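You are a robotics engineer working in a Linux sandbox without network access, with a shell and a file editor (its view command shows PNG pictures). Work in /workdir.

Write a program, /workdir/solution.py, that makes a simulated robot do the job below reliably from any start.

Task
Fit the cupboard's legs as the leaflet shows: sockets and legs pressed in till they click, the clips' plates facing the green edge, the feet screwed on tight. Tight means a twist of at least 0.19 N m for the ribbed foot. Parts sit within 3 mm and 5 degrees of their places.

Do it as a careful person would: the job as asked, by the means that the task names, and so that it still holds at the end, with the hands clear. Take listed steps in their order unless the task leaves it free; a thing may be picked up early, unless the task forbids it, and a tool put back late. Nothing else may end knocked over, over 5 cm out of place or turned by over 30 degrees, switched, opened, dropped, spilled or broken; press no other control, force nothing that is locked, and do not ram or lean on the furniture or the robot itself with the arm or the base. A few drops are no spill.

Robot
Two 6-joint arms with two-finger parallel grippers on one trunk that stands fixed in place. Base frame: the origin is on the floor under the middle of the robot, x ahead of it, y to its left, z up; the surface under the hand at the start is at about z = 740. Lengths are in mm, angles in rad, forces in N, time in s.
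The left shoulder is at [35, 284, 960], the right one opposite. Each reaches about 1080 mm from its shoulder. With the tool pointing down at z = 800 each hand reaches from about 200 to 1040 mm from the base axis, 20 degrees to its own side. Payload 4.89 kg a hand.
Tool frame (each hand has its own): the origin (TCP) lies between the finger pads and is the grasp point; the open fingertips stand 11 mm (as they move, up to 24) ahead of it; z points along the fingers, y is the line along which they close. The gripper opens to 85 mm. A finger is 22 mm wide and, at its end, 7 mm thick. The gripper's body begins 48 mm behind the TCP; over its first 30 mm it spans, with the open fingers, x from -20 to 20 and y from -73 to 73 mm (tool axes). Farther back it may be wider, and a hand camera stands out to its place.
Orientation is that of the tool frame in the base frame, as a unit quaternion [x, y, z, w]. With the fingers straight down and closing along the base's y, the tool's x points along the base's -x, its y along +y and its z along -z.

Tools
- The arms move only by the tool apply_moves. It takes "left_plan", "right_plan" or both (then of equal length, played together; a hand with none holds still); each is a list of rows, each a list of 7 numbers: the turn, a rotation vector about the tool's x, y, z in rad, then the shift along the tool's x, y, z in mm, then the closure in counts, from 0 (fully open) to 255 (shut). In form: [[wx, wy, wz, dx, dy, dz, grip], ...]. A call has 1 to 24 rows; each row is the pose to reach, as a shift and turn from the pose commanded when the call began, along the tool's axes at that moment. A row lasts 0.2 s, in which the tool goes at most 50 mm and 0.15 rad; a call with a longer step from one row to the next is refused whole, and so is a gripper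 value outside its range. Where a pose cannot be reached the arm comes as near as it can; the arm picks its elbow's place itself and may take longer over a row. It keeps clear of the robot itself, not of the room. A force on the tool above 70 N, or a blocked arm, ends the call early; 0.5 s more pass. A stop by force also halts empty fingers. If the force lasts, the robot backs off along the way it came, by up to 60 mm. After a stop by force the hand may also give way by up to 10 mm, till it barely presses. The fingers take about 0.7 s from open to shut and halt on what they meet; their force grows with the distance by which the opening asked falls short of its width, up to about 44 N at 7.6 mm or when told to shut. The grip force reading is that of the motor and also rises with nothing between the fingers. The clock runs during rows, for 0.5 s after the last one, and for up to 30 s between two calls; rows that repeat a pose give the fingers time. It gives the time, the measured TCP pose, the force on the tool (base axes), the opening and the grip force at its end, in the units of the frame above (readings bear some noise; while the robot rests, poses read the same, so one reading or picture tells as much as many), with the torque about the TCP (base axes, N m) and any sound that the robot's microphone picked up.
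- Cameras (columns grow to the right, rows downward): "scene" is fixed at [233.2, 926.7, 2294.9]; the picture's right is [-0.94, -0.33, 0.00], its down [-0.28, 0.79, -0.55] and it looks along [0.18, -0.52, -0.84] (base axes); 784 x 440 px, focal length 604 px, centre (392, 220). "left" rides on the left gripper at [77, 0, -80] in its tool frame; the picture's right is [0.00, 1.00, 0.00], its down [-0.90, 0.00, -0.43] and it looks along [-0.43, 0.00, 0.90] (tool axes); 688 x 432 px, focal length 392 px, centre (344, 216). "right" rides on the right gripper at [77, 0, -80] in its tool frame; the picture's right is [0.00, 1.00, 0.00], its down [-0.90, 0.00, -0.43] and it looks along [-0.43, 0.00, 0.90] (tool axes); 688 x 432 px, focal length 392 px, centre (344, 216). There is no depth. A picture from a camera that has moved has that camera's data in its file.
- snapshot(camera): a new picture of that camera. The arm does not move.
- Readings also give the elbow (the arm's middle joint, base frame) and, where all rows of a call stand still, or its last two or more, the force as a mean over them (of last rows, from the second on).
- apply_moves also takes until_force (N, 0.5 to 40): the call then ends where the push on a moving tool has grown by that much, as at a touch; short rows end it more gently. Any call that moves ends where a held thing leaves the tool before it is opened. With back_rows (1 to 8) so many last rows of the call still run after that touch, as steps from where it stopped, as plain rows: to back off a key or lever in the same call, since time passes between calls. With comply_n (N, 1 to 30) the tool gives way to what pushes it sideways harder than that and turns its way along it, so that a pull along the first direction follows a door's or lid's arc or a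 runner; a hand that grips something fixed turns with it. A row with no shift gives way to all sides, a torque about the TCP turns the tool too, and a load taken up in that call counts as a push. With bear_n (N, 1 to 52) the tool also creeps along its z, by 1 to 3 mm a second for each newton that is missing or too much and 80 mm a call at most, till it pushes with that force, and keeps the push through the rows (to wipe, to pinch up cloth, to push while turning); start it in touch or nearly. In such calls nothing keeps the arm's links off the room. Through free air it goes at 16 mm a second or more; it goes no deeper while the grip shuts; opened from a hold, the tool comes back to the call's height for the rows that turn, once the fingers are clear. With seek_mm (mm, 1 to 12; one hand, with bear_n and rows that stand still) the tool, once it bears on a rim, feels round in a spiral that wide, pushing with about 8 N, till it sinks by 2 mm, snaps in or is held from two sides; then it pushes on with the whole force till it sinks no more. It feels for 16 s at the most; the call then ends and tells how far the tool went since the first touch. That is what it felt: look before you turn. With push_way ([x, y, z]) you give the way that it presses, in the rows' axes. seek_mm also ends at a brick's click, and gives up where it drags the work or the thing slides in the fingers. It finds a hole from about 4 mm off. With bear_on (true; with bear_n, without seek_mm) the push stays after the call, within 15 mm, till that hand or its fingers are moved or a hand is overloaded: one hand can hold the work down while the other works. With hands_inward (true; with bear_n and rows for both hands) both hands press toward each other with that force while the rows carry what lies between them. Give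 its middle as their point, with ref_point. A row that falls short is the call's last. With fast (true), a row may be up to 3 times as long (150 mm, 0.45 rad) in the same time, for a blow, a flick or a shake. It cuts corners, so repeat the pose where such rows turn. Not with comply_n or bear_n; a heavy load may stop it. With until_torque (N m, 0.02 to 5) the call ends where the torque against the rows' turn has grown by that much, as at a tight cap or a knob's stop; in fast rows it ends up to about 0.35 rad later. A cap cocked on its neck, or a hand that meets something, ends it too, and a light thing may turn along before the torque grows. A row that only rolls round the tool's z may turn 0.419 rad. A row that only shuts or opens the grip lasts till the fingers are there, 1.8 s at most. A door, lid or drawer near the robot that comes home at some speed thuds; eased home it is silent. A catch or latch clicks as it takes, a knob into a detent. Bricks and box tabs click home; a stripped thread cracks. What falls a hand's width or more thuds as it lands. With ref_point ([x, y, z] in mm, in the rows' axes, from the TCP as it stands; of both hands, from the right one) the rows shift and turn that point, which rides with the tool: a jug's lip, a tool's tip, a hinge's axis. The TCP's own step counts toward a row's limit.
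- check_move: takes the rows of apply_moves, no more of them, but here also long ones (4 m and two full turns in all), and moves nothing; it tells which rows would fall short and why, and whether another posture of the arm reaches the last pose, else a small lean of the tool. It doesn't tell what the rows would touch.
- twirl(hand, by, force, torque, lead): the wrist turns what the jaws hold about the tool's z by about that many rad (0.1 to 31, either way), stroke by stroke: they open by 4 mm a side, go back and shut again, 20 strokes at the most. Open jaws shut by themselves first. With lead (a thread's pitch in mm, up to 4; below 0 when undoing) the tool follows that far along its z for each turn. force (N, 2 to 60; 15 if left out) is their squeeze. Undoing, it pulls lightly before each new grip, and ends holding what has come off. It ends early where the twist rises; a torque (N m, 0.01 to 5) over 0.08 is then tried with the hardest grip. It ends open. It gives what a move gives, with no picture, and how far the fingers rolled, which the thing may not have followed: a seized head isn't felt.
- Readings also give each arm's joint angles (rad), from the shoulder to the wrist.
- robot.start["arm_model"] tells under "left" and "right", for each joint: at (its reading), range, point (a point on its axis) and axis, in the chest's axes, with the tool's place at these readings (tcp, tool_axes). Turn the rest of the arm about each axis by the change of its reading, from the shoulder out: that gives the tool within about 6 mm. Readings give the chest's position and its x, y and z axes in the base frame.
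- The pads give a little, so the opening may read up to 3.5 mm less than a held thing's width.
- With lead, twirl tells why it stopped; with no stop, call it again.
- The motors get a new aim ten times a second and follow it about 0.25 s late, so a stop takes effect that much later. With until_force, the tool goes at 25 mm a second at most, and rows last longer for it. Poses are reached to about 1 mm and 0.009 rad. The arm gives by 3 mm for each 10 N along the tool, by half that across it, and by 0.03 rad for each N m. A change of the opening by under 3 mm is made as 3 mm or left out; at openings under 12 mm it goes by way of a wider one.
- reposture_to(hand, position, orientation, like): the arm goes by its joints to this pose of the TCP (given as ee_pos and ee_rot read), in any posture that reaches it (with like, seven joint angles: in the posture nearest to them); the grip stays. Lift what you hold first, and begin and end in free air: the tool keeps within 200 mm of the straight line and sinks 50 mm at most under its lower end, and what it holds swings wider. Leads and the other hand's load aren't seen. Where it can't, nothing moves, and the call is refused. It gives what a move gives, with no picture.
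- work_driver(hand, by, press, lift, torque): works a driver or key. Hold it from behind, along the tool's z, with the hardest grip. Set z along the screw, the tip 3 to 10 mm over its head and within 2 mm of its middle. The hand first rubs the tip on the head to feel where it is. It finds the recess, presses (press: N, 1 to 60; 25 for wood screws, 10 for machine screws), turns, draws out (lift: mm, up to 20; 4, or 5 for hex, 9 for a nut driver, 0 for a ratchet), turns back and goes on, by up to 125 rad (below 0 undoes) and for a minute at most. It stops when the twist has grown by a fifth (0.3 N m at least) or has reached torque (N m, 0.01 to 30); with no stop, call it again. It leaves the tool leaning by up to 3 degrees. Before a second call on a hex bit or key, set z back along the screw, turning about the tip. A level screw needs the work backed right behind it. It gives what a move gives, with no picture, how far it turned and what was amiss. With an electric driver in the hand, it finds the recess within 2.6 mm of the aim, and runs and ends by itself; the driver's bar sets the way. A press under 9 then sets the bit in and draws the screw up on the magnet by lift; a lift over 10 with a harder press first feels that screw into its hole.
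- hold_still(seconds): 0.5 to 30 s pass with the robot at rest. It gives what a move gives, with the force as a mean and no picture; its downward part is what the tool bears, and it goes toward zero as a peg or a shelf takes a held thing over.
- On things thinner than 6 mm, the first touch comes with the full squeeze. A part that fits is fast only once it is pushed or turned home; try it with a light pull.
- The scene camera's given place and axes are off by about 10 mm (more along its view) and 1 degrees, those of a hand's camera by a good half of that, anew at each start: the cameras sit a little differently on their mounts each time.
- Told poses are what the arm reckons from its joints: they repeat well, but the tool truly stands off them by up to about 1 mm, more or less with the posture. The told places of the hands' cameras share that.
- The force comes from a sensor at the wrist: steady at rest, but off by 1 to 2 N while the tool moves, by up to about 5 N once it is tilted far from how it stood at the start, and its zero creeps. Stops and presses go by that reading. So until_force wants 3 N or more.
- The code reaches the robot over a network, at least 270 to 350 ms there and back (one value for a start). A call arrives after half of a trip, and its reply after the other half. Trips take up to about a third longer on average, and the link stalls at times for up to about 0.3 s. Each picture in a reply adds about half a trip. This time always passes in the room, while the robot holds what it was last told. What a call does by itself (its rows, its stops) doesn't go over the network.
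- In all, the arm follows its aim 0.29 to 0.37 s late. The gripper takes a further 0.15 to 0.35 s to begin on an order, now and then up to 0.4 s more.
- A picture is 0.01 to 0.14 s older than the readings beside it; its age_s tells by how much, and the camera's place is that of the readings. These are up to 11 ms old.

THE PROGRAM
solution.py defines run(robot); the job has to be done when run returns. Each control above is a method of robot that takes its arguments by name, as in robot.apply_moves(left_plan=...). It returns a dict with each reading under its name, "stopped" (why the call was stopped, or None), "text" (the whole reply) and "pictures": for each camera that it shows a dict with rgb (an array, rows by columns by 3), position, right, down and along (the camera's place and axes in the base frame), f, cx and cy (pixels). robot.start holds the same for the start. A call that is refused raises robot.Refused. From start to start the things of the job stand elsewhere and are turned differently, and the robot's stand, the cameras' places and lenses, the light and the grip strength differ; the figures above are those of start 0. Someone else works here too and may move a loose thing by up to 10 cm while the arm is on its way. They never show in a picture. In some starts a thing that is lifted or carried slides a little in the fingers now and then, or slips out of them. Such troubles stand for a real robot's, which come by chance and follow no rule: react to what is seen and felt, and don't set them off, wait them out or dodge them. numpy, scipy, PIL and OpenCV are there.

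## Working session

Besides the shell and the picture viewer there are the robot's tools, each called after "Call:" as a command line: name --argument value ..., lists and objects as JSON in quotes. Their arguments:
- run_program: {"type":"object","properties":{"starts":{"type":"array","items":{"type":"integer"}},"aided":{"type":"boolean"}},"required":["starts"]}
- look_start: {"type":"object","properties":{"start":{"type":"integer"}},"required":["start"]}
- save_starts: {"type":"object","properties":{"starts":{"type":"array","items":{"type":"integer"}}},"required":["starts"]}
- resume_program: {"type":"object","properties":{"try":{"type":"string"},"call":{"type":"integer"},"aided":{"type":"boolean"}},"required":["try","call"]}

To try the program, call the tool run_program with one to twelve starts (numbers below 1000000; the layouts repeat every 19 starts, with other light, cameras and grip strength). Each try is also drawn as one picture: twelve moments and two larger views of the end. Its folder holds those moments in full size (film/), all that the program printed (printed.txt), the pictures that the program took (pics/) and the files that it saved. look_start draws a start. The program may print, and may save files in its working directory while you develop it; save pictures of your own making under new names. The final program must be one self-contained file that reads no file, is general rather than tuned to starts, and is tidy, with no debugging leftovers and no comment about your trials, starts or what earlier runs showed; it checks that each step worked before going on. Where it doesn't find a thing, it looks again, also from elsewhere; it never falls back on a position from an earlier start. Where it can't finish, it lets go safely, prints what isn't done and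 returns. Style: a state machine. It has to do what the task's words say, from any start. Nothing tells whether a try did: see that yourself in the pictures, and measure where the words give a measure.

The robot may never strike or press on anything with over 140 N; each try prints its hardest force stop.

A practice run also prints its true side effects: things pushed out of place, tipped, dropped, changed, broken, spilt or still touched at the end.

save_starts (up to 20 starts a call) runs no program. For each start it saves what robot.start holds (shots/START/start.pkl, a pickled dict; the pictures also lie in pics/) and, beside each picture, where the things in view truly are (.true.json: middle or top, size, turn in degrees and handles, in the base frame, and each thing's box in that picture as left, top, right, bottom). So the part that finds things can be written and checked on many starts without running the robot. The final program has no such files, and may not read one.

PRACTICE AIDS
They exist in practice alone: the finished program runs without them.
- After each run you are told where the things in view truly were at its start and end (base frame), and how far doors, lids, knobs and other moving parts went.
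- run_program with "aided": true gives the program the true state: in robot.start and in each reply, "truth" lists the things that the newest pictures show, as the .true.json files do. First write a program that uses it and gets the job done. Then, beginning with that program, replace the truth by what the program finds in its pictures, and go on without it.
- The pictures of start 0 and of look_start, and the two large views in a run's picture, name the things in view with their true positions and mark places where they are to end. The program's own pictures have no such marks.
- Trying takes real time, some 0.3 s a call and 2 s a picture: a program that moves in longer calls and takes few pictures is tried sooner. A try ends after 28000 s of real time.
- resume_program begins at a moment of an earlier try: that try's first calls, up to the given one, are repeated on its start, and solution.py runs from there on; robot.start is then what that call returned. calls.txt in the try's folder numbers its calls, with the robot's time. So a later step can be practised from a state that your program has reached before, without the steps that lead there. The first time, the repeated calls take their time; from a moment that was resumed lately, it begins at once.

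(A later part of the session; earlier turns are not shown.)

View /workdir/tmp/m.png

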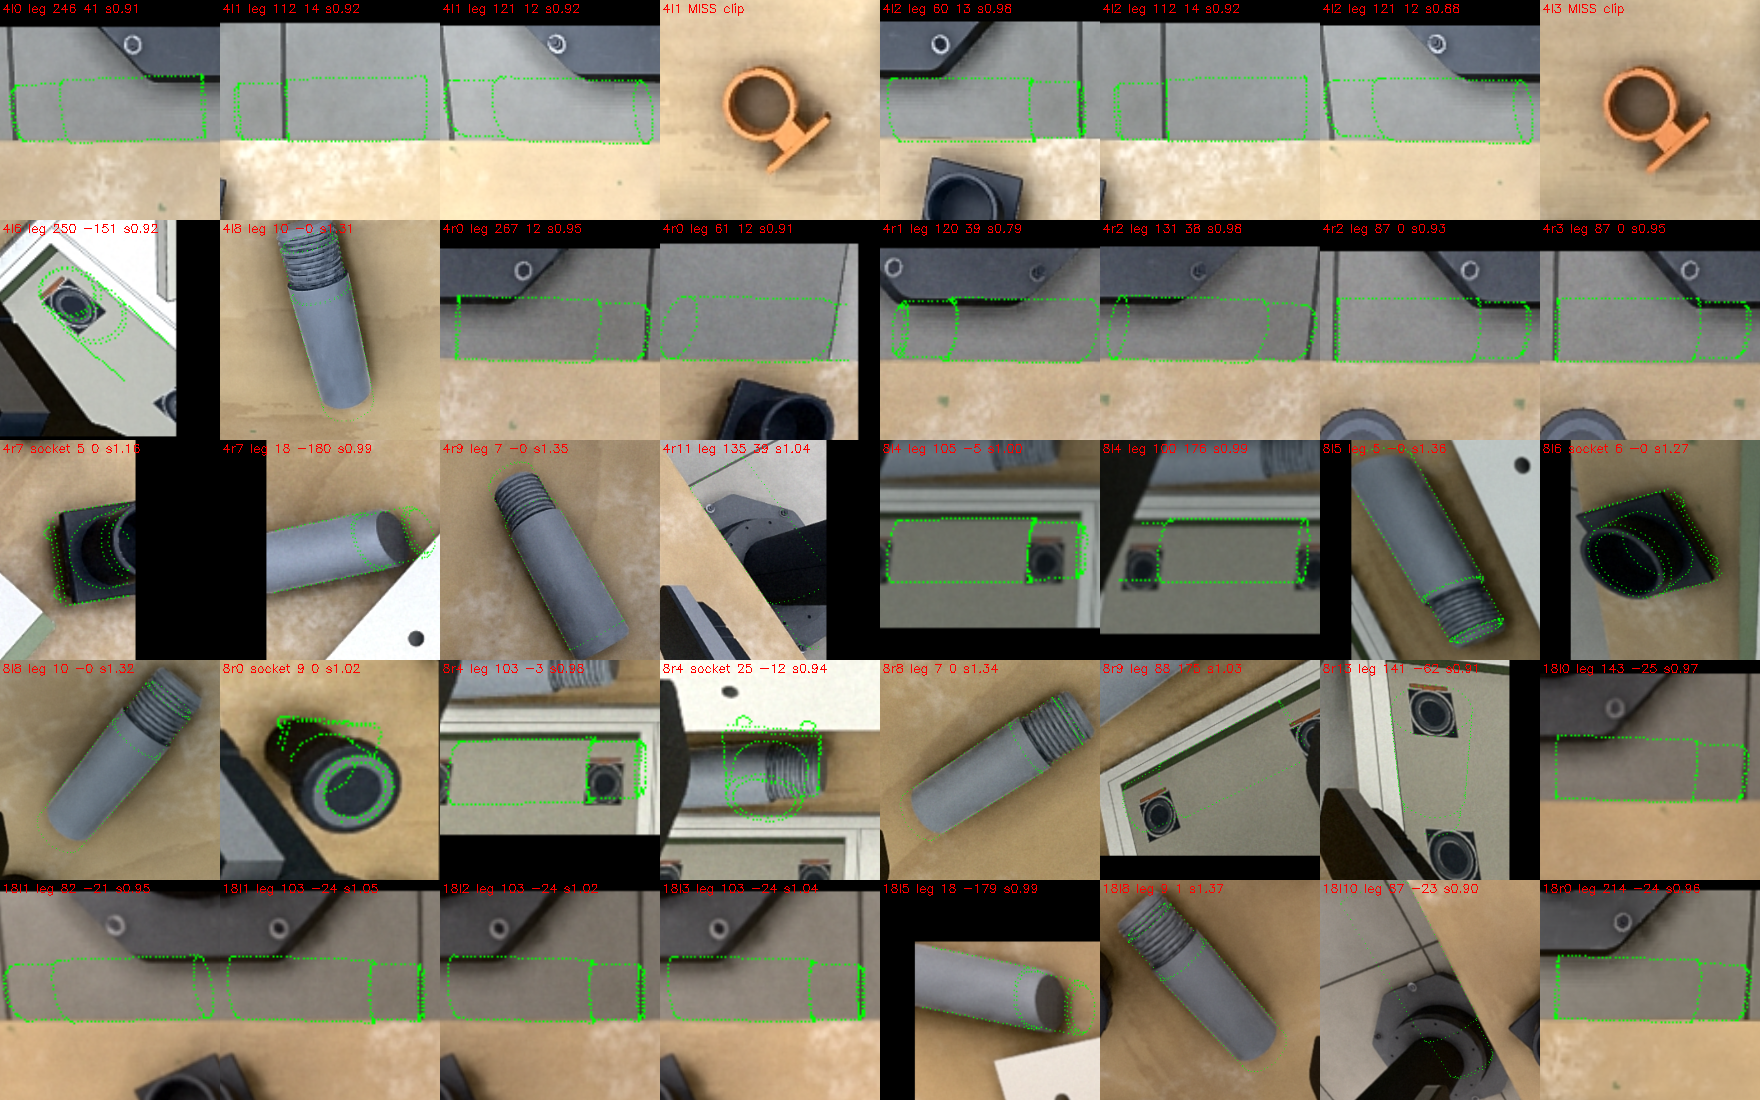

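```bash
cd /workdir && ls . src dev runs && cat src/10_geometry.py
```

```text
.:
dev
pics
runs
shots
solution.py
src
start0
tmp

dev:
ba.py
build.sh
core.py
data.py
dims.py
dims2.py
exp1.py
lib0.py
lib1.py
masks.py
mont.py
testfind.py
vis0.py

runs:
002_start18
003_start3
004_start3
005_start10
006_start1
006_start12
006_start18
006_start4
006_start8

src:
10_geometry.py
20_vision.py
30_arm.py
"""Fit a cupboard's legs in the leaflet's order: sockets, legs, plinth clips, feet.

The hand cameras are calibrated on the holes in the cupboard's base. Parts are found by colour
and measured by fitting their edges. A state machine then fetches, fits and checks them one by
one. Lengths are in mm, angles in rad, forces in N.
"""
import itertools
from dataclasses import dataclass, field

import cv2
import numpy as np
from scipy.optimize import least_squares
from scipy.spatial.transform import Rotation

EX, EY, EZ = np.eye(3)
SIGNS = list(itertools.product((-1, 1), repeat=2))


# ------------------------------------------------------------------------------------ geometry

def rot(vector):
    return Rotation.from_rotvec(vector).as_matrix()


def rotvec(matrix):
    return Rotation.from_matrix(matrix).as_rotvec()


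def unit(v):
    return v / np.maximum(np.linalg.norm(v, axis=-1, keepdims=True), 1e-9)


def heading(v):
    return np.arctan2(v[1], v[0])


def wrap(angle, period=2 * np.pi):
    return (angle + period / 2) % period - period / 2


def apart(a, b):
    """Distance of two points as seen from above."""
    return float(np.hypot(a[0] - b[0], a[1] - b[1]))


class Pose:
    """A rigid placement; calling it carries points from its own frame to the outer one."""

    def __init__(self, R=np.eye(3), p=(0, 0, 0)):
        self.R, self.p = np.asarray(R, float), np.array(p, float)

    def __matmul__(self, other):
        return Pose(self.R @ other.R, self(other.p))

    def __call__(self, points):
        return np.asarray(points, float) @ self.R.T + self.p

    def inv(self):
        return Pose(self.R.T, -self.R.T @ self.p)

    def moved(self, shift=(0, 0, 0), turn=(0, 0, 0)):
        return Pose(rot(turn) @ self.R, self.p + shift)

    def raised(self, height):
        return Pose(self.R, self.p + EZ * height)

    @property
    def axis(self):
        return self.R[:, 2]

    @property
    def yaw(self):
        return heading(self.R[:, 0])


def flat(x, y, z, yaw=0.0):
    return Pose(rot(EZ * yaw), (x, y, z))


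def tool_axes(yaw, pitch=0.0):
    """Fingers down with a level closing line; a positive pitch lowers the camera's side."""
    return rot(EZ * yaw) @ rot(-EY * pitch) @ np.diag([-1.0, 1.0, -1.0])


class Shape:
    """A union of tubes along z (x, y, radius, bore, z0, z1) and boxes (low, high corner).

    Rings (x, y, radius, z) are circles that show on its surface.
    """

    def __init__(self, tubes=(), boxes=(), rings=()):
        self.tubes, self.rings = list(tubes), list(rings)
        self.boxes = [np.sort(np.array(box, float), axis=0) for box in boxes]
        around = np.linspace(0, 2 * np.pi, 20, endpoint=False)
        self.hulls = [np.array([(x + r * np.cos(a), y + r * np.sin(a), z) for a in around for z in (z0, z1)])
                      for x, y, r, _, z0, z1 in self.tubes]
        self.hulls += [np.array(list(itertools.product(*box.T))) for box in self.boxes]
        self.points = np.vstack(self.hulls)
        self.middle = (self.points.min(0) + self.points.max(0)) / 2
        self.size = np.linalg.norm(self.points - self.middle, axis=1).max()

    def plus(self, other, at):
        x, y, z = at
        return Shape(self.tubes + [(a + x, b + y, r, bore, z0 + z, z1 + z) for a, b, r, bore, z0, z1 in other.tubes],
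                     self.boxes + [box + at for box in other.boxes],
                     self.rings + [(a + x, b + y, r, c + z) for a, b, r, c in other.rings])

    def distance(self, points):
        """Signed distance of points from the outside of the shape."""
        beyond = [np.stack([np.hypot(points[..., 0] - x, points[..., 1] - y) - r,
                            np.maximum(z0 - points[..., 2], points[..., 2] - z1)], -1)
                  for x, y, r, _, z0, z1 in self.tubes]
        beyond += [np.maximum(low - points, points - high) for low, high in self.boxes]
        return np.min([np.linalg.norm(np.maximum(d, 0), axis=-1) + np.minimum(d.max(-1), 0) for d in beyond], axis=0)

    def hides(self, points, eye, grown=-0.25):
        """Which points the shape, grown by so much, hides from the eye."""
        ray = eye - points
        ray[np.abs(ray) < 1e-9] = 1e-9
        hidden = np.zeros(len(points), bool)

        def within(x, y, r):
            off = points[:, :2] - (x, y)
            a, b = (ray[:, :2] ** 2).sum(1), (off * ray[:, :2]).sum(1)
            root = np.sqrt(np.maximum(b * b - a * ((off * off).sum(1) - r * r), 0))
            return (-b - root) / a, (-b + root) / a

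        for x, y, r, bore, z0, z1 in self.tubes:
            enter, leave = within(x, y, r + grown)
            ends = (np.array([[z0 - grown], [z1 + grown]]) - points[:, 2]) / ray[:, 2]
            enter, leave = np.maximum(enter, ends.min(0)).clip(0), np.minimum(leave, ends.max(0)).clip(None, 1)
            hit = enter < leave
            if bore:
                first, last = within(x, y, bore - grown)
                hit &= (enter < first) | (leave > last)
            hidden |= hit
        for low, high in self.boxes:
            a, b = (low - grown - points) / ray, (high + grown - points) / ray
            hidden |= np.minimum(a, b).max(1).clip(0) < np.maximum(a, b).min(1).clip(None, 1)
        return hidden

    def edges(self, eye, spacing=2.5):
        """Points on the edges and outlines as seen from the eye, with their tangents."""
        points, tangents = [], []

        def circle(x, y, r, z):
            a = np.linspace(0, 2 * np.pi, max(20, int(2 * np.pi * r / spacing)), endpoint=False)
            points.append(np.c_[x + r * np.cos(a), y + r * np.sin(a), np.full(len(a), z)])
            tangents.append(np.c_[-np.sin(a), np.cos(a), 0 * a])

        def line(start, way):
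            n = int(np.linalg.norm(way) / spacing)
            points.append(start + np.arange(1, n)[:, None] / max(n, 1) * way)
            tangents.append(np.tile(unit(way), (max(n - 1, 0), 1)))

        for x, y, r, bore, z0, z1 in self.tubes:
            for radius, z in itertools.product((r, bore) if bore else (r,), (z0, z1)):
                circle(x, y, radius, z)
            spread = np.arccos(min(1, r / max(apart(eye, (x, y)), 1e-6)))
            for a in heading(eye[:2] - (x, y)) + np.array([-spread, spread]):
                line(np.array([x + r * np.cos(a), y + r * np.sin(a), z0]), EZ * (z1 - z0))
        for ring in self.rings:
            circle(*ring)
        for box, k, i, j in itertools.product(self.boxes, range(3), (0, 1), (0, 1)):
            start = box[np.roll((0, i, j), k), range(3)]
            line(start, np.eye(3)[k] * (box[1, k] - box[0, k]))
        return np.vstack(points), np.vstack(tangents)


# -------------------------------------------------------------------------- the things at hand

TABLE_Z = 740.0
BOARD_THICKNESS = 18.0

# The board's frame lies on its upper face amid the holes, with the green edge toward -y.
CORNERS = [np.array([130.0 * sx, 80.0 * sy, 0]) for sy in (1, -1) for sx in (-1, 1)]
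PEGS = [np.array([19.0 * sx, 19.0 * sy, 0]) for sx, sy in SIGNS]
HOLES = np.array([corner + peg for corner in CORNERS for peg in PEGS])
BOARD = Shape(boxes=[((-182, -140, -18), (182, 130, 0)), ((-182, -151.6, -18), (182, -140, 0))],
              rings=[(x, y, 4.55, 0) for x, y, _ in HOLES])

# The leaflet's frame lies in the middle of its lower edge, with y up its leaning face.
LEAFLET = Shape(boxes=[((-210, 0, -3), (210, 325, 0))])
LEAFLET_LEAN = rot(EX * 0.955)

# Each part's frame is as it is fitted: z up its axis from the face that it sits on.
SOCKET = Shape(tubes=[(0, 0, 21.3, 17.4, 4.2, 27.7)] + [(x, y, 3.9, 0, -10.5, 0.6) for x, y, _ in PEGS],
               boxes=[((-27.8, -27.8, 0.6), (27.8, 27.8, 4.2))])
LEG = Shape(tubes=[(0, 0, 17.05, 0, 0, 80.2), (0, 0, 15.2, 0, 80.2, 107.5), (0, 0, 13, 0, 107.5, 110)])
CLIP = Shape(tubes=[(0, 0, 20.9, 17.5, 0.4, 20)],
             boxes=[((-23.7, -33.9, 0.4), (23.7, -30, 20)), ((-8, -30, 0.4), (8, -19, 20))])
FOOT = Shape(tubes=[(0, 0, 20.1, 0, 0.6, 36.1), (0, 0, 27.9, 0, 36.1, 45)], rings=[(0, 0, 15.9, 46.2), (0, 0, 22, 46.2)])
SHAPES = {"socket": SOCKET, "leg": LEG, "clip": CLIP, "foot": FOOT}

# How a part can lie on a level surface: its turn and the height of its frame above the surface.
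RESTS = {"socket": {"upright": (np.eye(3), 11)},
         "leg": {"lying": (rot(EY * np.pi / 2), 17)},
         "clip": {"upright": (np.eye(3), 0)},
         "foot": {"upright": (np.eye(3), 0)}}

MOUNT = Pose(np.array([[0, -0.9026, -0.4304], [1, 0, 0], [0, -0.4304, 0.9026]]) / np.hypot(0.9026, 0.4304) ** (0, 1, 1),
             (76.7, 0, -80.1))


def fingertip(gap):
    """How far the fingertips stand ahead of the tool's origin at this opening."""
    return np.sqrt(57.15 ** 2 - (gap / 2 - 5.1) ** 2) - 32.2


def finger_shape(gap):
    """The fingers and their links in the tool's frame, as far as the hand's camera sees them."""
    y, tip = gap / 2, fingertip(gap)
    return Shape(boxes=[((-x, side * y0, z0), (x, side * y1, z1)) for side in (-1, 1) for x, y0, y1, z0, z1 in (
        (11, y, y + 7, tip - 39, tip), (8, y + 7, y + 14, tip - 39, tip - 12),
        (18, y, y + 12, tip - 56, tip - 42), (14, y + 6, y + 22, tip - 60, tip - 41))])


def hand_balls(gap):
    """Balls (x, y, z, radius) that fill the hand with its camera, in the tool's frame."""
    y, tip = gap / 2, fingertip(gap)
    finger = [(x, y + 3.5, tip - 4, 4) for x in (-7, 7)] + [(x, y + 6, tip - z, 7) for x in (-5, 5) for z in (15, 27)]
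    finger += [(x, y + 12, tip - 44, 13) for x in (-6, 6)] + [(0, y / 2 + 34, -48, 19), (0, 54, -75, 20), (0, 14, -71, 22)]
    balls = [(x, side * y, z, r) for x, y, z, r in finger for side in (-1, 1)]
    balls += [(0, 0, z, r) for z, r in ((-120, 41), (-150, 42), (-185, 42), (-220, 45), (-255, 48))]
    return np.array(balls + [(81, 0, -96, 22), (55, 0, -113, 12), (-41, 0, -99, 24)], float)


@dataclass(eq=False)
class Part:
    kind: str
    rest: str
    pose: Pose
    score: float = 0.0
    failures: int = 0

    @property
    def shape(self):
        return SHAPES[self.kind]

    @property
    def middle(self):
        return self.pose(self.shape.middle)
```

```bash
cd /workdir && cat src/20_vision.py
```

```text
# -------------------------------------------------------------------------------------- vision

def disc(radius):
    return cv2.getStructuringElement(cv2.MORPH_ELLIPSE, (2 * int(radius) + 1,) * 2)


def paint(canvas, outlines, value=1):
    """Fill the convex hull of each set of picture points."""
    for uv in outlines:
        hull = cv2.convexHull(np.round(uv.clip(-4000, 4000) * 16).astype(np.int32))
        cv2.fillConvexPoly(canvas, hull, value, shift=4)
    return canvas


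class View:
    """A picture from a hand's camera, with the tool's pose and the fingers' opening."""

    def __init__(self, picture, mount, gap):
        axes = np.stack([picture["right"], picture["down"], picture["along"]], axis=1)
        self.tool = Pose(rot(rotvec(axes)), picture["position"]) @ MOUNT.inv()
        self.mount = mount
        self.fingers = finger_shape(gap)
        self.rgb = np.asarray(picture["rgb"])[..., :3]
        self.smooth = cv2.GaussianBlur(self.rgb.astype(np.float32), (0, 0), 0.8)
        self.focal, self.centre = picture["f"], np.array([picture["cx"], picture["cy"]]) - 0.5
        self.extent = np.array(self.rgb.shape[1::-1])

    @property
    def camera(self):
        return self.tool @ self.mount

    def project(self, points):
        q = self.camera.inv()(points)
        return q[..., :2] / np.maximum(q[..., 2:], 5) * self.focal + self.centre

    def on_level(self, uv, z):
        """Where the rays through picture points meet the level z."""
        uv, camera = np.atleast_2d(uv), self.camera
        rays = np.c_[(uv - self.centre) / self.focal, np.ones(len(uv))] @ camera.R.T
        return camera.p + rays * (z - camera.p[2]) / np.minimum(rays[:, 2:], -0.05)

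    def pixels_per_mm(self, point):
        return self.focal / max(self.camera.inv()(point)[2], 5)

    def contains(self, uv, margin=0):
        return ((uv >= margin) & (uv <= self.extent - 1 - margin)).all(-1)

    def outlines(self, shape, pose):
        return [self.project(pose(hull)) for hull in shape.hulls]

    def mask(self, shape, pose, grown=0):
        canvas = paint(np.zeros(self.rgb.shape[:2], np.uint8), self.outlines(shape, pose))
        return cv2.dilate(canvas, disc(grown)) > 0

    def sample(self, image, uv):
        uv = uv.astype(np.float32)
        return cv2.remap(image, uv[..., 0], uv[..., 1], cv2.INTER_CUBIC, borderMode=cv2.BORDER_REPLICATE)

    def colours(self, board=None):
        """Masks of the colours that matter, judged against the colour of the wooden table."""
        image = self.smooth + 8
        unseen = self.mask(self.fingers, self.tool, 10 if self.mount is MOUNT else 4)
        usable = ~unseen if board is None else ~unseen & ~self.mask(BOARD, board, 4)
        pixels = image[::3, ::3][usable[::3, ::3]]
        pixels = pixels[(pixels[:, 0] > 70) & (pixels[:, 0] > pixels[:, 1])]
        if len(pixels) < 300:
            wood = np.percentile(image[~unseen], 70, axis=0) * (0.8, 0.65, 0.46)
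        else:
            warmth = (pixels[:, 0] + pixels[:, 1]) / pixels[:, 2]
            wood = np.median(pixels[warmth >= np.percentile(warmth, 40)], axis=0)
        r, g, b = np.moveaxis(image / wood, 2, 0)
        blue = np.log(b / r)
        green = (np.log(g / r) > 0.17) & (np.log(b / g) < 0.16) & (g > 0.4)
        return {"unseen": unseen, "green": green, "paper": (blue > 0.2) & (g > 1.12),
                "orange": (np.log(r / g) > 0.27) & (r > 0.45),
                "grey": ~green & ((blue > 0.3) & (g < 1.12) | (r + g < 0.62)), "shade": g}

    def holes(self):
        """Picture points of the middles of dark round spots on a bright ground."""
        grey = self.rgb.astype(np.float32).mean(2)
        ground = cv2.morphologyEx(cv2.GaussianBlur(grey, (0, 0), 1.5), cv2.MORPH_CLOSE, np.ones((31, 31)))
        depth = 1 - grey / np.maximum(ground, 1)
        count, labels, stats, _ = cv2.connectedComponentsWithStats(((depth > 0.4) & (ground > 110)).astype(np.uint8))
        found = []
        for k in range(1, count):
            x, y, w, h, area = stats[k]
            if 12 < area < 900 and area > 0.62 * w * h and self.contains(np.array([[x, y], [x + w, y + h]]), 3).all():
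                box = np.s_[y - 2:y + h + 2, x - 2:x + w + 2]
                weight = ((depth[box] - 0.2) / 0.4).clip(0, 1) * cv2.dilate((labels[box] == k).astype(np.uint8), disc(1))
                found.append((np.mgrid[box][::-1] * weight).sum((1, 2)) / weight.sum())
        return np.array(found).reshape(-1, 2)

    def visible_edges(self, shape, pose, blockers=(), around=None):
        """Edge samples in sight: their places, picture points, picture normals and the share in sight."""
        eye = pose.inv()(self.camera.p)
        points, tangents = shape.edges(eye)
        if around is not None:
            keep = np.linalg.norm(pose(points) - around[0], axis=1) < around[1]
            points, tangents = points[keep], tangents[keep]
        keep = ~shape.hides(points, eye)
        points, tangents = pose(points[keep]), tangents[keep] @ pose.R.T
        uv = self.project(points)
        along = self.project(points + 0.1 * tangents) - uv
        keep = self.contains(uv, 4) & (np.linalg.norm(along, axis=1) > 1e-3)
        for other, place in [(self.fingers, self.tool), *blockers]:
            keep &= ~other.hides(place.inv()(points), place.inv()(self.camera.p), grown=1.2)
        return points[keep], uv[keep], unit(along[keep, ::-1] * (1, -1)), keep.mean() if len(keep) else 0.0

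    def contrast_across(self, uv, normals, reach):
        """Offsets along each normal, and the colour change and the contrast found there."""
        steps = np.arange(-reach - 1, reach + 1.1, 0.5)
        profile = self.sample(self.smooth, uv[:, None] + steps[:, None] * normals[:, None])
        change = np.linalg.norm(profile[:, 2:] - profile[:, :-2], axis=2)
        return steps[1:-1], change, change / (profile[:, 1:-1].mean(2).clip(0) + 25)

    def nearest_edges(self, uv, normals, reach):
        """For each point, the offset of the likeliest edge along its normal, and that edge's contrast."""
        steps, change, contrast = self.contrast_across(uv, normals, reach)
        peak = (change[:, 1:-1] >= change[:, 2:]) & (change[:, 1:-1] >= change[:, :-2])
        merit = peak * contrast[:, 1:-1].clip(0, 0.4) * np.exp(-(steps[1:-1] / reach) ** 2)
        i, k = np.arange(len(uv)), merit.argmax(1) + 1
        a, b, c = change[i, k - 1], change[i, k], change[i, k + 1]
        offset = steps[k] + 0.25 * ((a - c) / np.minimum(a - 2 * b + c, -1e-6)).clip(-1, 1)
        return offset, np.where(merit.max(1) > 0, contrast[i, k], 0)

    def best_shift(self, uv, normals, reach):
        """Offsets along the normals of the picture shift that lays most points on edges."""
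        steps, _, contrast = self.contrast_across(uv, normals, reach + 1)
        grid = np.mgrid[-reach:reach + 1, -reach:reach + 1].reshape(2, -1).T
        grid = grid[np.hypot(*grid.T) <= reach]
        index = np.round((grid @ normals.T - steps[0]) * 2).astype(int)
        merit = np.tanh(contrast / 0.3)[np.arange(len(uv)), index].mean(1) * (1 - 0.08 * (grid ** 2).sum(1) / reach ** 2)
        return normals @ grid[merit.argmax()]


@dataclass
class Fit:
    pose: Pose
    score: float = 0.0      # share of the edges in sight that the picture bears out
    sight: float = 0.0      # share of the edges that are in sight


def fit_edges(view, shape, guess, leeway, frame=np.eye(3), search=0.0, blockers=(), around=None):
    """Move a shape from its guessed pose till its edges lie on those in the picture.

    leeway gives the likely error in the three shifts and three turns along the axes of frame;
    search is how many mm away from the guess to look for the shape as a whole.
    """
    basis = np.kron(np.eye(2), frame) * leeway
    pivot = guess(shape.middle) if around is None else around[0]
    shift_reach = int(min(search * view.pixels_per_mm(pivot), 45))
    state, pose = np.zeros(6), guess
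    for reach in ([None] if shift_reach > 1 else []) + [4, 3, 2, 1.5, 1.5]:
        points, uv, normals, sight = view.visible_edges(shape, pose, blockers, around)
        if len(points) < 15:
            return Fit(guess)
        if reach is None:
            offset, weight = view.best_shift(uv, normals, shift_reach), np.ones(len(uv))
        else:
            offset, contrast = view.nearest_edges(uv, normals, reach)
            weight = ((contrast - 0.04) / 0.2).clip(0, 1)
        q = view.camera.inv()(points)
        pull = np.c_[normals, -(normals * q[:, :2]).sum(1) / q[:, 2]] * view.focal / q[:, 2:] @ view.camera.R.T
        jacobian = np.c_[pull, np.cross(points - pivot, pull)] @ basis
        step = np.zeros(6)
        for _ in range(4):
            trust = weight / (1 + ((offset - jacobian @ step) / (0.3 * (reach or 1e3))) ** 2)
            weighted = jacobian.T * trust * min(1, 200 / len(points))
            step = np.linalg.solve(weighted @ jacobian + np.eye(6), weighted @ offset - state)
        state += step
        shift, turn = np.split(basis @ state, 2)
        pose = Pose(rot(turn), pivot + shift) @ Pose(p=-pivot) @ guess
    return Fit(pose, float(np.mean((np.abs(offset - jacobian @ step) < 1.1) * (weight > 0.15))), sight)


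def place_sheet(views, evidence, points, weights, candidates):
    """The (x, y, yaw) at which weighted points of a sheet best meet each view's evidence, and its merit."""
    def merit(places):
        total = np.zeros(len(places))
        for first in range(0, len(places), 4000):
            x, y, yaw = places[first:first + 4000].T[..., None]
            world = np.stack([x + points[:, 0] * np.cos(yaw) - points[:, 1] * np.sin(yaw),
                              y + points[:, 0] * np.sin(yaw) + points[:, 1] * np.cos(yaw), points[:, 2] + 0 * x], -1)
            for view, image in zip(views, evidence):
                uv = view.project(world).astype(np.float32)
                total[first:first + 4000] += cv2.remap(image, uv[..., 0], uv[..., 1], cv2.INTER_NEAREST) @ weights
        return total / np.abs(weights).sum() / len(views)

    places = candidates
    for step in (8, 4, 2, 0):
        merits = merit(places)
        best = places[merits.argmax()]
        places = best + np.array(list(itertools.product(range(-3, 4), repeat=3))) * (step, step, step / 300)
    return best, merits.max()


def signed(mask, unseen):
    return cv2.GaussianBlur(np.where(unseen, 0, np.where(mask, 1, -1)).astype(np.float32), (0, 0), 4)


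def border(x0, x1, y0, y1, z=0.0):
    """Points around a rectangle."""
    along = np.linspace(0, 1, 6, endpoint=False)[:, None]
    corners = np.array([(x0, y0, z), (x1, y0, z), (x1, y1, z), (x0, y1, z)])
    return np.vstack([a + along * (b - a) for a, b in zip(corners, np.roll(corners, -1, 0))])


def grid(*axes):
    return np.stack(np.meshgrid(*axes, indexing="ij"), -1).reshape(-1, len(axes))


def find_board(views, z):
    """The board's rough pose from its white face and its green edge, or None."""
    masks = [view.colours() for view in views]
    inside = np.vstack([border(-170, 170, -123, 123, z), border(-80, 80, -60, 60, z)[::2]])
    outside = border(-196, 196, -149, 149, z)
    weights = np.r_[np.ones(len(inside)), -np.ones(len(outside))]
    candidates = grid(np.arange(420, 900, 15), np.arange(-330, 331, 15), np.radians(np.arange(0, 180, 6)))
    evidence = [signed(mask["paper"], mask["unseen"]) for mask in masks]
    (x, y, yaw), merit = place_sheet(views, evidence, np.vstack([inside, outside]), weights, candidates)
    poses = [flat(x, y, z, yaw + turn) @ Pose(p=5 * EY) for turn in (0, np.pi)]
    margin = Shape(boxes=[((-170, -165, 0), (170, -125, 0))])
    green = [sum((mask["green"] & view.mask(margin, pose)).sum() for view, mask in zip(views, masks)) for pose in poses]
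    return poses[np.argmax(green)] if merit > 0.3 and max(green) > 3 * min(green) + 200 else None


def find_leaflet(views, board):
    """The pose of the leaflet that leans behind the work, or None."""
    evidence = []
    for view in views:
        masks = view.colours(board)
        paper = masks["paper"] & ~view.mask(BOARD, board, 8)
        evidence.append(signed(cv2.morphologyEx(paper.astype(np.uint8), cv2.MORPH_CLOSE, disc(12)) > 0, masks["unseen"]))
    inside = np.vstack([border(-196, 196, 14, 311), border(-150, 150, 50, 200)])
    outside = border(-226, 226, -16, 345)
    weights = np.r_[np.ones(len(inside)), np.full(len(outside), -1.5)]
    table = board.p[2] - BOARD_THICKNESS
    points = Pose(LEAFLET_LEAN, EZ * table)(np.vstack([inside, outside]))
    candidates = grid(np.arange(board.p[0] + 120, 1200, 20), np.arange(-500, 501, 20), np.radians(np.arange(-138, -41, 6)))
    (x, y, yaw), merit = place_sheet(views, evidence, points, weights, candidates)
    return flat(x, y, table, yaw) @ Pose(LEAFLET_LEAN) if merit > 0.08 else None


def calibrate(views, board):
    """The camera's pose on the hand and the board's pose from the holes in several views, or None."""
    spots = [view.holes() for view in views]

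    def apply(state):
        for view in views:
            view.mount = MOUNT @ Pose(rot(state[3:6]), state[:3])
        return board.moved(state[6:9], EZ * state[9])

    def pair(view, seen, holes, slide, gate):
        if not len(seen):
            return np.zeros(0, int), seen
        errors = view.on_level(seen, holes[0, 2])[None] - holes[:, None]
        shifts = [np.zeros(3)] + [e for e in errors.reshape(-1, 3) if np.linalg.norm(e) < slide]
        gaps = max((np.linalg.norm(errors - shift, axis=2) for shift in shifts), key=lambda g: (gate - g.min(1)).clip(0).sum())
        index = np.flatnonzero(gaps.min(1) < gate)
        return index, seen[gaps.argmin(1)[index]]

    def errors(state):
        holes = apply(state)(HOLES)
        return np.concatenate([(view.project(holes[index]) - seen).ravel() for view, (index, seen) in zip(views, pairs)])

    state = np.zeros(10)
    likely = np.array([30, 30, 30, 0.05, 0.05, 0.05, 100, 100, 1, 1])
    for slide, gate in ((30, 9), (12, 5), (0, 2), (0, 1.2)):
        holes = apply(state)(HOLES)
        pairs = [pair(view, seen, holes, slide, gate) for view, seen in zip(views, spots)]
        if sum(len(index) >= 7 for index, _ in pairs) < 4:
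            return None
        state = least_squares(lambda s: np.r_[errors(s), s / likely], state, loss="soft_l1", f_scale=0.5, x_scale=likely).x
    if np.sqrt(np.mean(errors(state) ** 2)) > 0.7:
        return None
    return views[0].mount, apply(state)


def resting(kind, rest, yaw, middle, surface):
    """The pose of a part that rests on the level surface with its middle above a given point."""
    turn, height = RESTS[kind][rest]
    turn = rot(EZ * yaw) @ turn
    return Pose(turn, (*(middle - turn @ SHAPES[kind].middle)[:2], surface + height))


def yaw_choices(kind, rest):
    """The turns about the vertical at which a resting part looks different."""
    if abs(RESTS[kind][rest][0][2, 2]) > 0.99 and kind != "clip":
        return np.radians(np.arange(0, 90, 10)) if kind == "socket" else [0.0]
    return np.radians(np.arange(0, 360, 10))


RESTING_LEEWAY = (10, 10, 0.3, 0.001, 0.001, 0.2)


class Finder:
    """Finds the loose parts in one view: blobs of their colours, then outlines, then edges."""

    def __init__(self, view, board, known):
        self.view, self.board, self.known = view, board, known
        self.masks = view.colours(board)
        self.unseen = self.masks["unseen"].copy()
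        for shape, pose in known:
            self.unseen |= view.mask(shape, pose, 3)

    def parts(self, near=None, within=np.inf):
        found = []
        for colour, kinds in (("orange", ["clip"]), ("grey", ["socket", "foot", "leg"])):
            blobs = (self.masks[colour] & ~self.unseen).astype(np.uint8)
            for part in self.explain(blobs, kinds, near, within):
                if all(apart(part.middle, other.middle) > 25 for other in found):
                    found.append(part)
        return found

    def explain(self, blobs, kinds, near, within):
        """Take the thickest blob that is left, again and again, and see which part it is."""
        view, table = self.view, self.board.p[2] - BOARD_THICKNESS
        filled = np.zeros_like(blobs)
        for contour in cv2.findContours(cv2.morphologyEx(blobs, cv2.MORPH_CLOSE, disc(2)), cv2.RETR_LIST, cv2.CHAIN_APPROX_SIMPLE)[0]:
            if cv2.contourArea(contour) < (70 * view.pixels_per_mm(view.on_level(contour[0], table)[0])) ** 2:
                cv2.drawContours(filled, [contour], 0, 1, -1)
        filled |= blobs
        thickness = cv2.distanceTransform(np.pad(filled, 1), cv2.DIST_L2, 3)[1:-1, 1:-1]
        for _ in range(60):
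            _, radius, _, seed = cv2.minMaxLoc(thickness)
            if radius < 5:
                return
            place = view.on_level(seed, table + 25)[0]
            part = None
            if 9 < radius / view.pixels_per_mm(place) < 42 and (near is None or apart(place, near) < within):
                part = self.identify(filled, kinds, place)
            cv2.circle(thickness, seed, int(1.6 * radius), 0, -1)
            if part:
                thickness[view.mask(part.shape, part.pose, 4)] = 0
                yield part

    def identify(self, filled, kinds, place):
        """The part near a place that best explains the blob there, or None."""
        view = self.view
        on_board = BOARD.distance(self.board.inv()(place) * (1, 1, 0)) < 1
        surface = self.board.p[2] - (0 if on_board else BOARD_THICKNESS)
        scale = 0.6 / view.pixels_per_mm(place)
        window = np.c_[np.eye(2) * scale, 70 - scale * view.project(place)]
        evidence = np.where(self.unseen, 0, np.where(filled, 1, -1)).astype(np.float32)
        evidence = cv2.warpAffine(cv2.blur(evidence, (max(1, round(1 / scale)),) * 2), window, (141, 141))
        guesses = []
        for kind in kinds:
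            for rest in RESTS[kind]:
                matches = [self.match(evidence, window, SHAPES[kind], resting(kind, rest, yaw, place, surface))
                           for yaw in yaw_choices(kind, rest)]
                merit, pose = max(matches, key=lambda match: match[0])
                guesses.append((merit, kind, rest, pose))
        best = None
        for merit, kind, rest, pose in sorted(guesses, key=lambda guess: -guess[0])[:4]:
            if merit > 0.45:
                part = self.measure(kind, rest, pose)
                if part:
                    part.score += merit
                    best = part if best is None or part.score > best.score else best
        return best

    def match(self, evidence, window, shape, pose):
        """Slide a shape's outline over the evidence; gives the merit and the pose of the best match."""
        view = self.view
        outlines = [uv @ window[:, :2] + window[:, 2] - 22 for uv in view.outlines(shape, pose)]
        inside = paint(np.zeros((97, 97), np.uint8), outlines)
        rim = cv2.dilate(inside, disc(4)) - inside
        template = (0.6 * inside / max(inside.sum(), 1) - 0.4 * rim / max(rim.sum(), 1)).astype(np.float32)
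        _, merit, _, at = cv2.minMaxLoc(cv2.matchTemplate(evidence, template, cv2.TM_CCORR))
        middle = pose(shape.middle)
        shifted = view.on_level(view.project(middle) + (np.array(at) - 22) / window[0, 0], middle[2])[0]
        return merit, pose.moved(shifted - middle)

    def measure(self, kind, rest, pose):
        """Fit a guess to the edges; gives the part if the picture bears it out."""
        shape = SHAPES[kind]
        fit = fit_edges(self.view, shape, pose, RESTING_LEEWAY, search=3, blockers=self.known)
        fit = fit_edges(self.view, shape, fit.pose, RESTING_LEEWAY, blockers=self.known)
        if fit.sight < 0.7 or fit.score < 0.4:
            return None
        if kind == "leg":
            ends = [self.along_leg(fit.pose, z0, z0 + 24) for z0 in (4, 82)]
            if ends[0] > ends[1]:
                reverse = fit.pose @ Pose(rot(EX * np.pi), 2 * shape.middle)
                fit = fit_edges(self.view, shape, reverse, RESTING_LEEWAY, blockers=self.known)
        shade = np.median(self.masks["shade"][self.view.mask(shape, fit.pose) & ~self.unseen])
        if kind == "leg" and shade < 0.35 or kind in ("socket", "foot") and shade > 0.8:
            return None
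        return Part(kind, rest, fit.pose, fit.score)

    def along_leg(self, pose, z0, z1):
        """How rough a stretch of a leg looks: much more so on the thread than on the plain tube."""
        toward = heading(pose.inv()(self.view.camera.p))
        z, angle = np.meshgrid(np.arange(z0 - 3, z1, 0.5), toward + np.linspace(-0.7, 0.7, 7))
        uv = self.view.project(pose(np.stack([16 * np.cos(angle), 16 * np.sin(angle), z], -1)))
        line = np.log(self.view.sample(self.view.smooth, uv).mean(2).clip(5))
        return np.median(np.abs(np.diff(line[:, 6 if z0 < 50 else 0:], axis=1)).mean(1))
```

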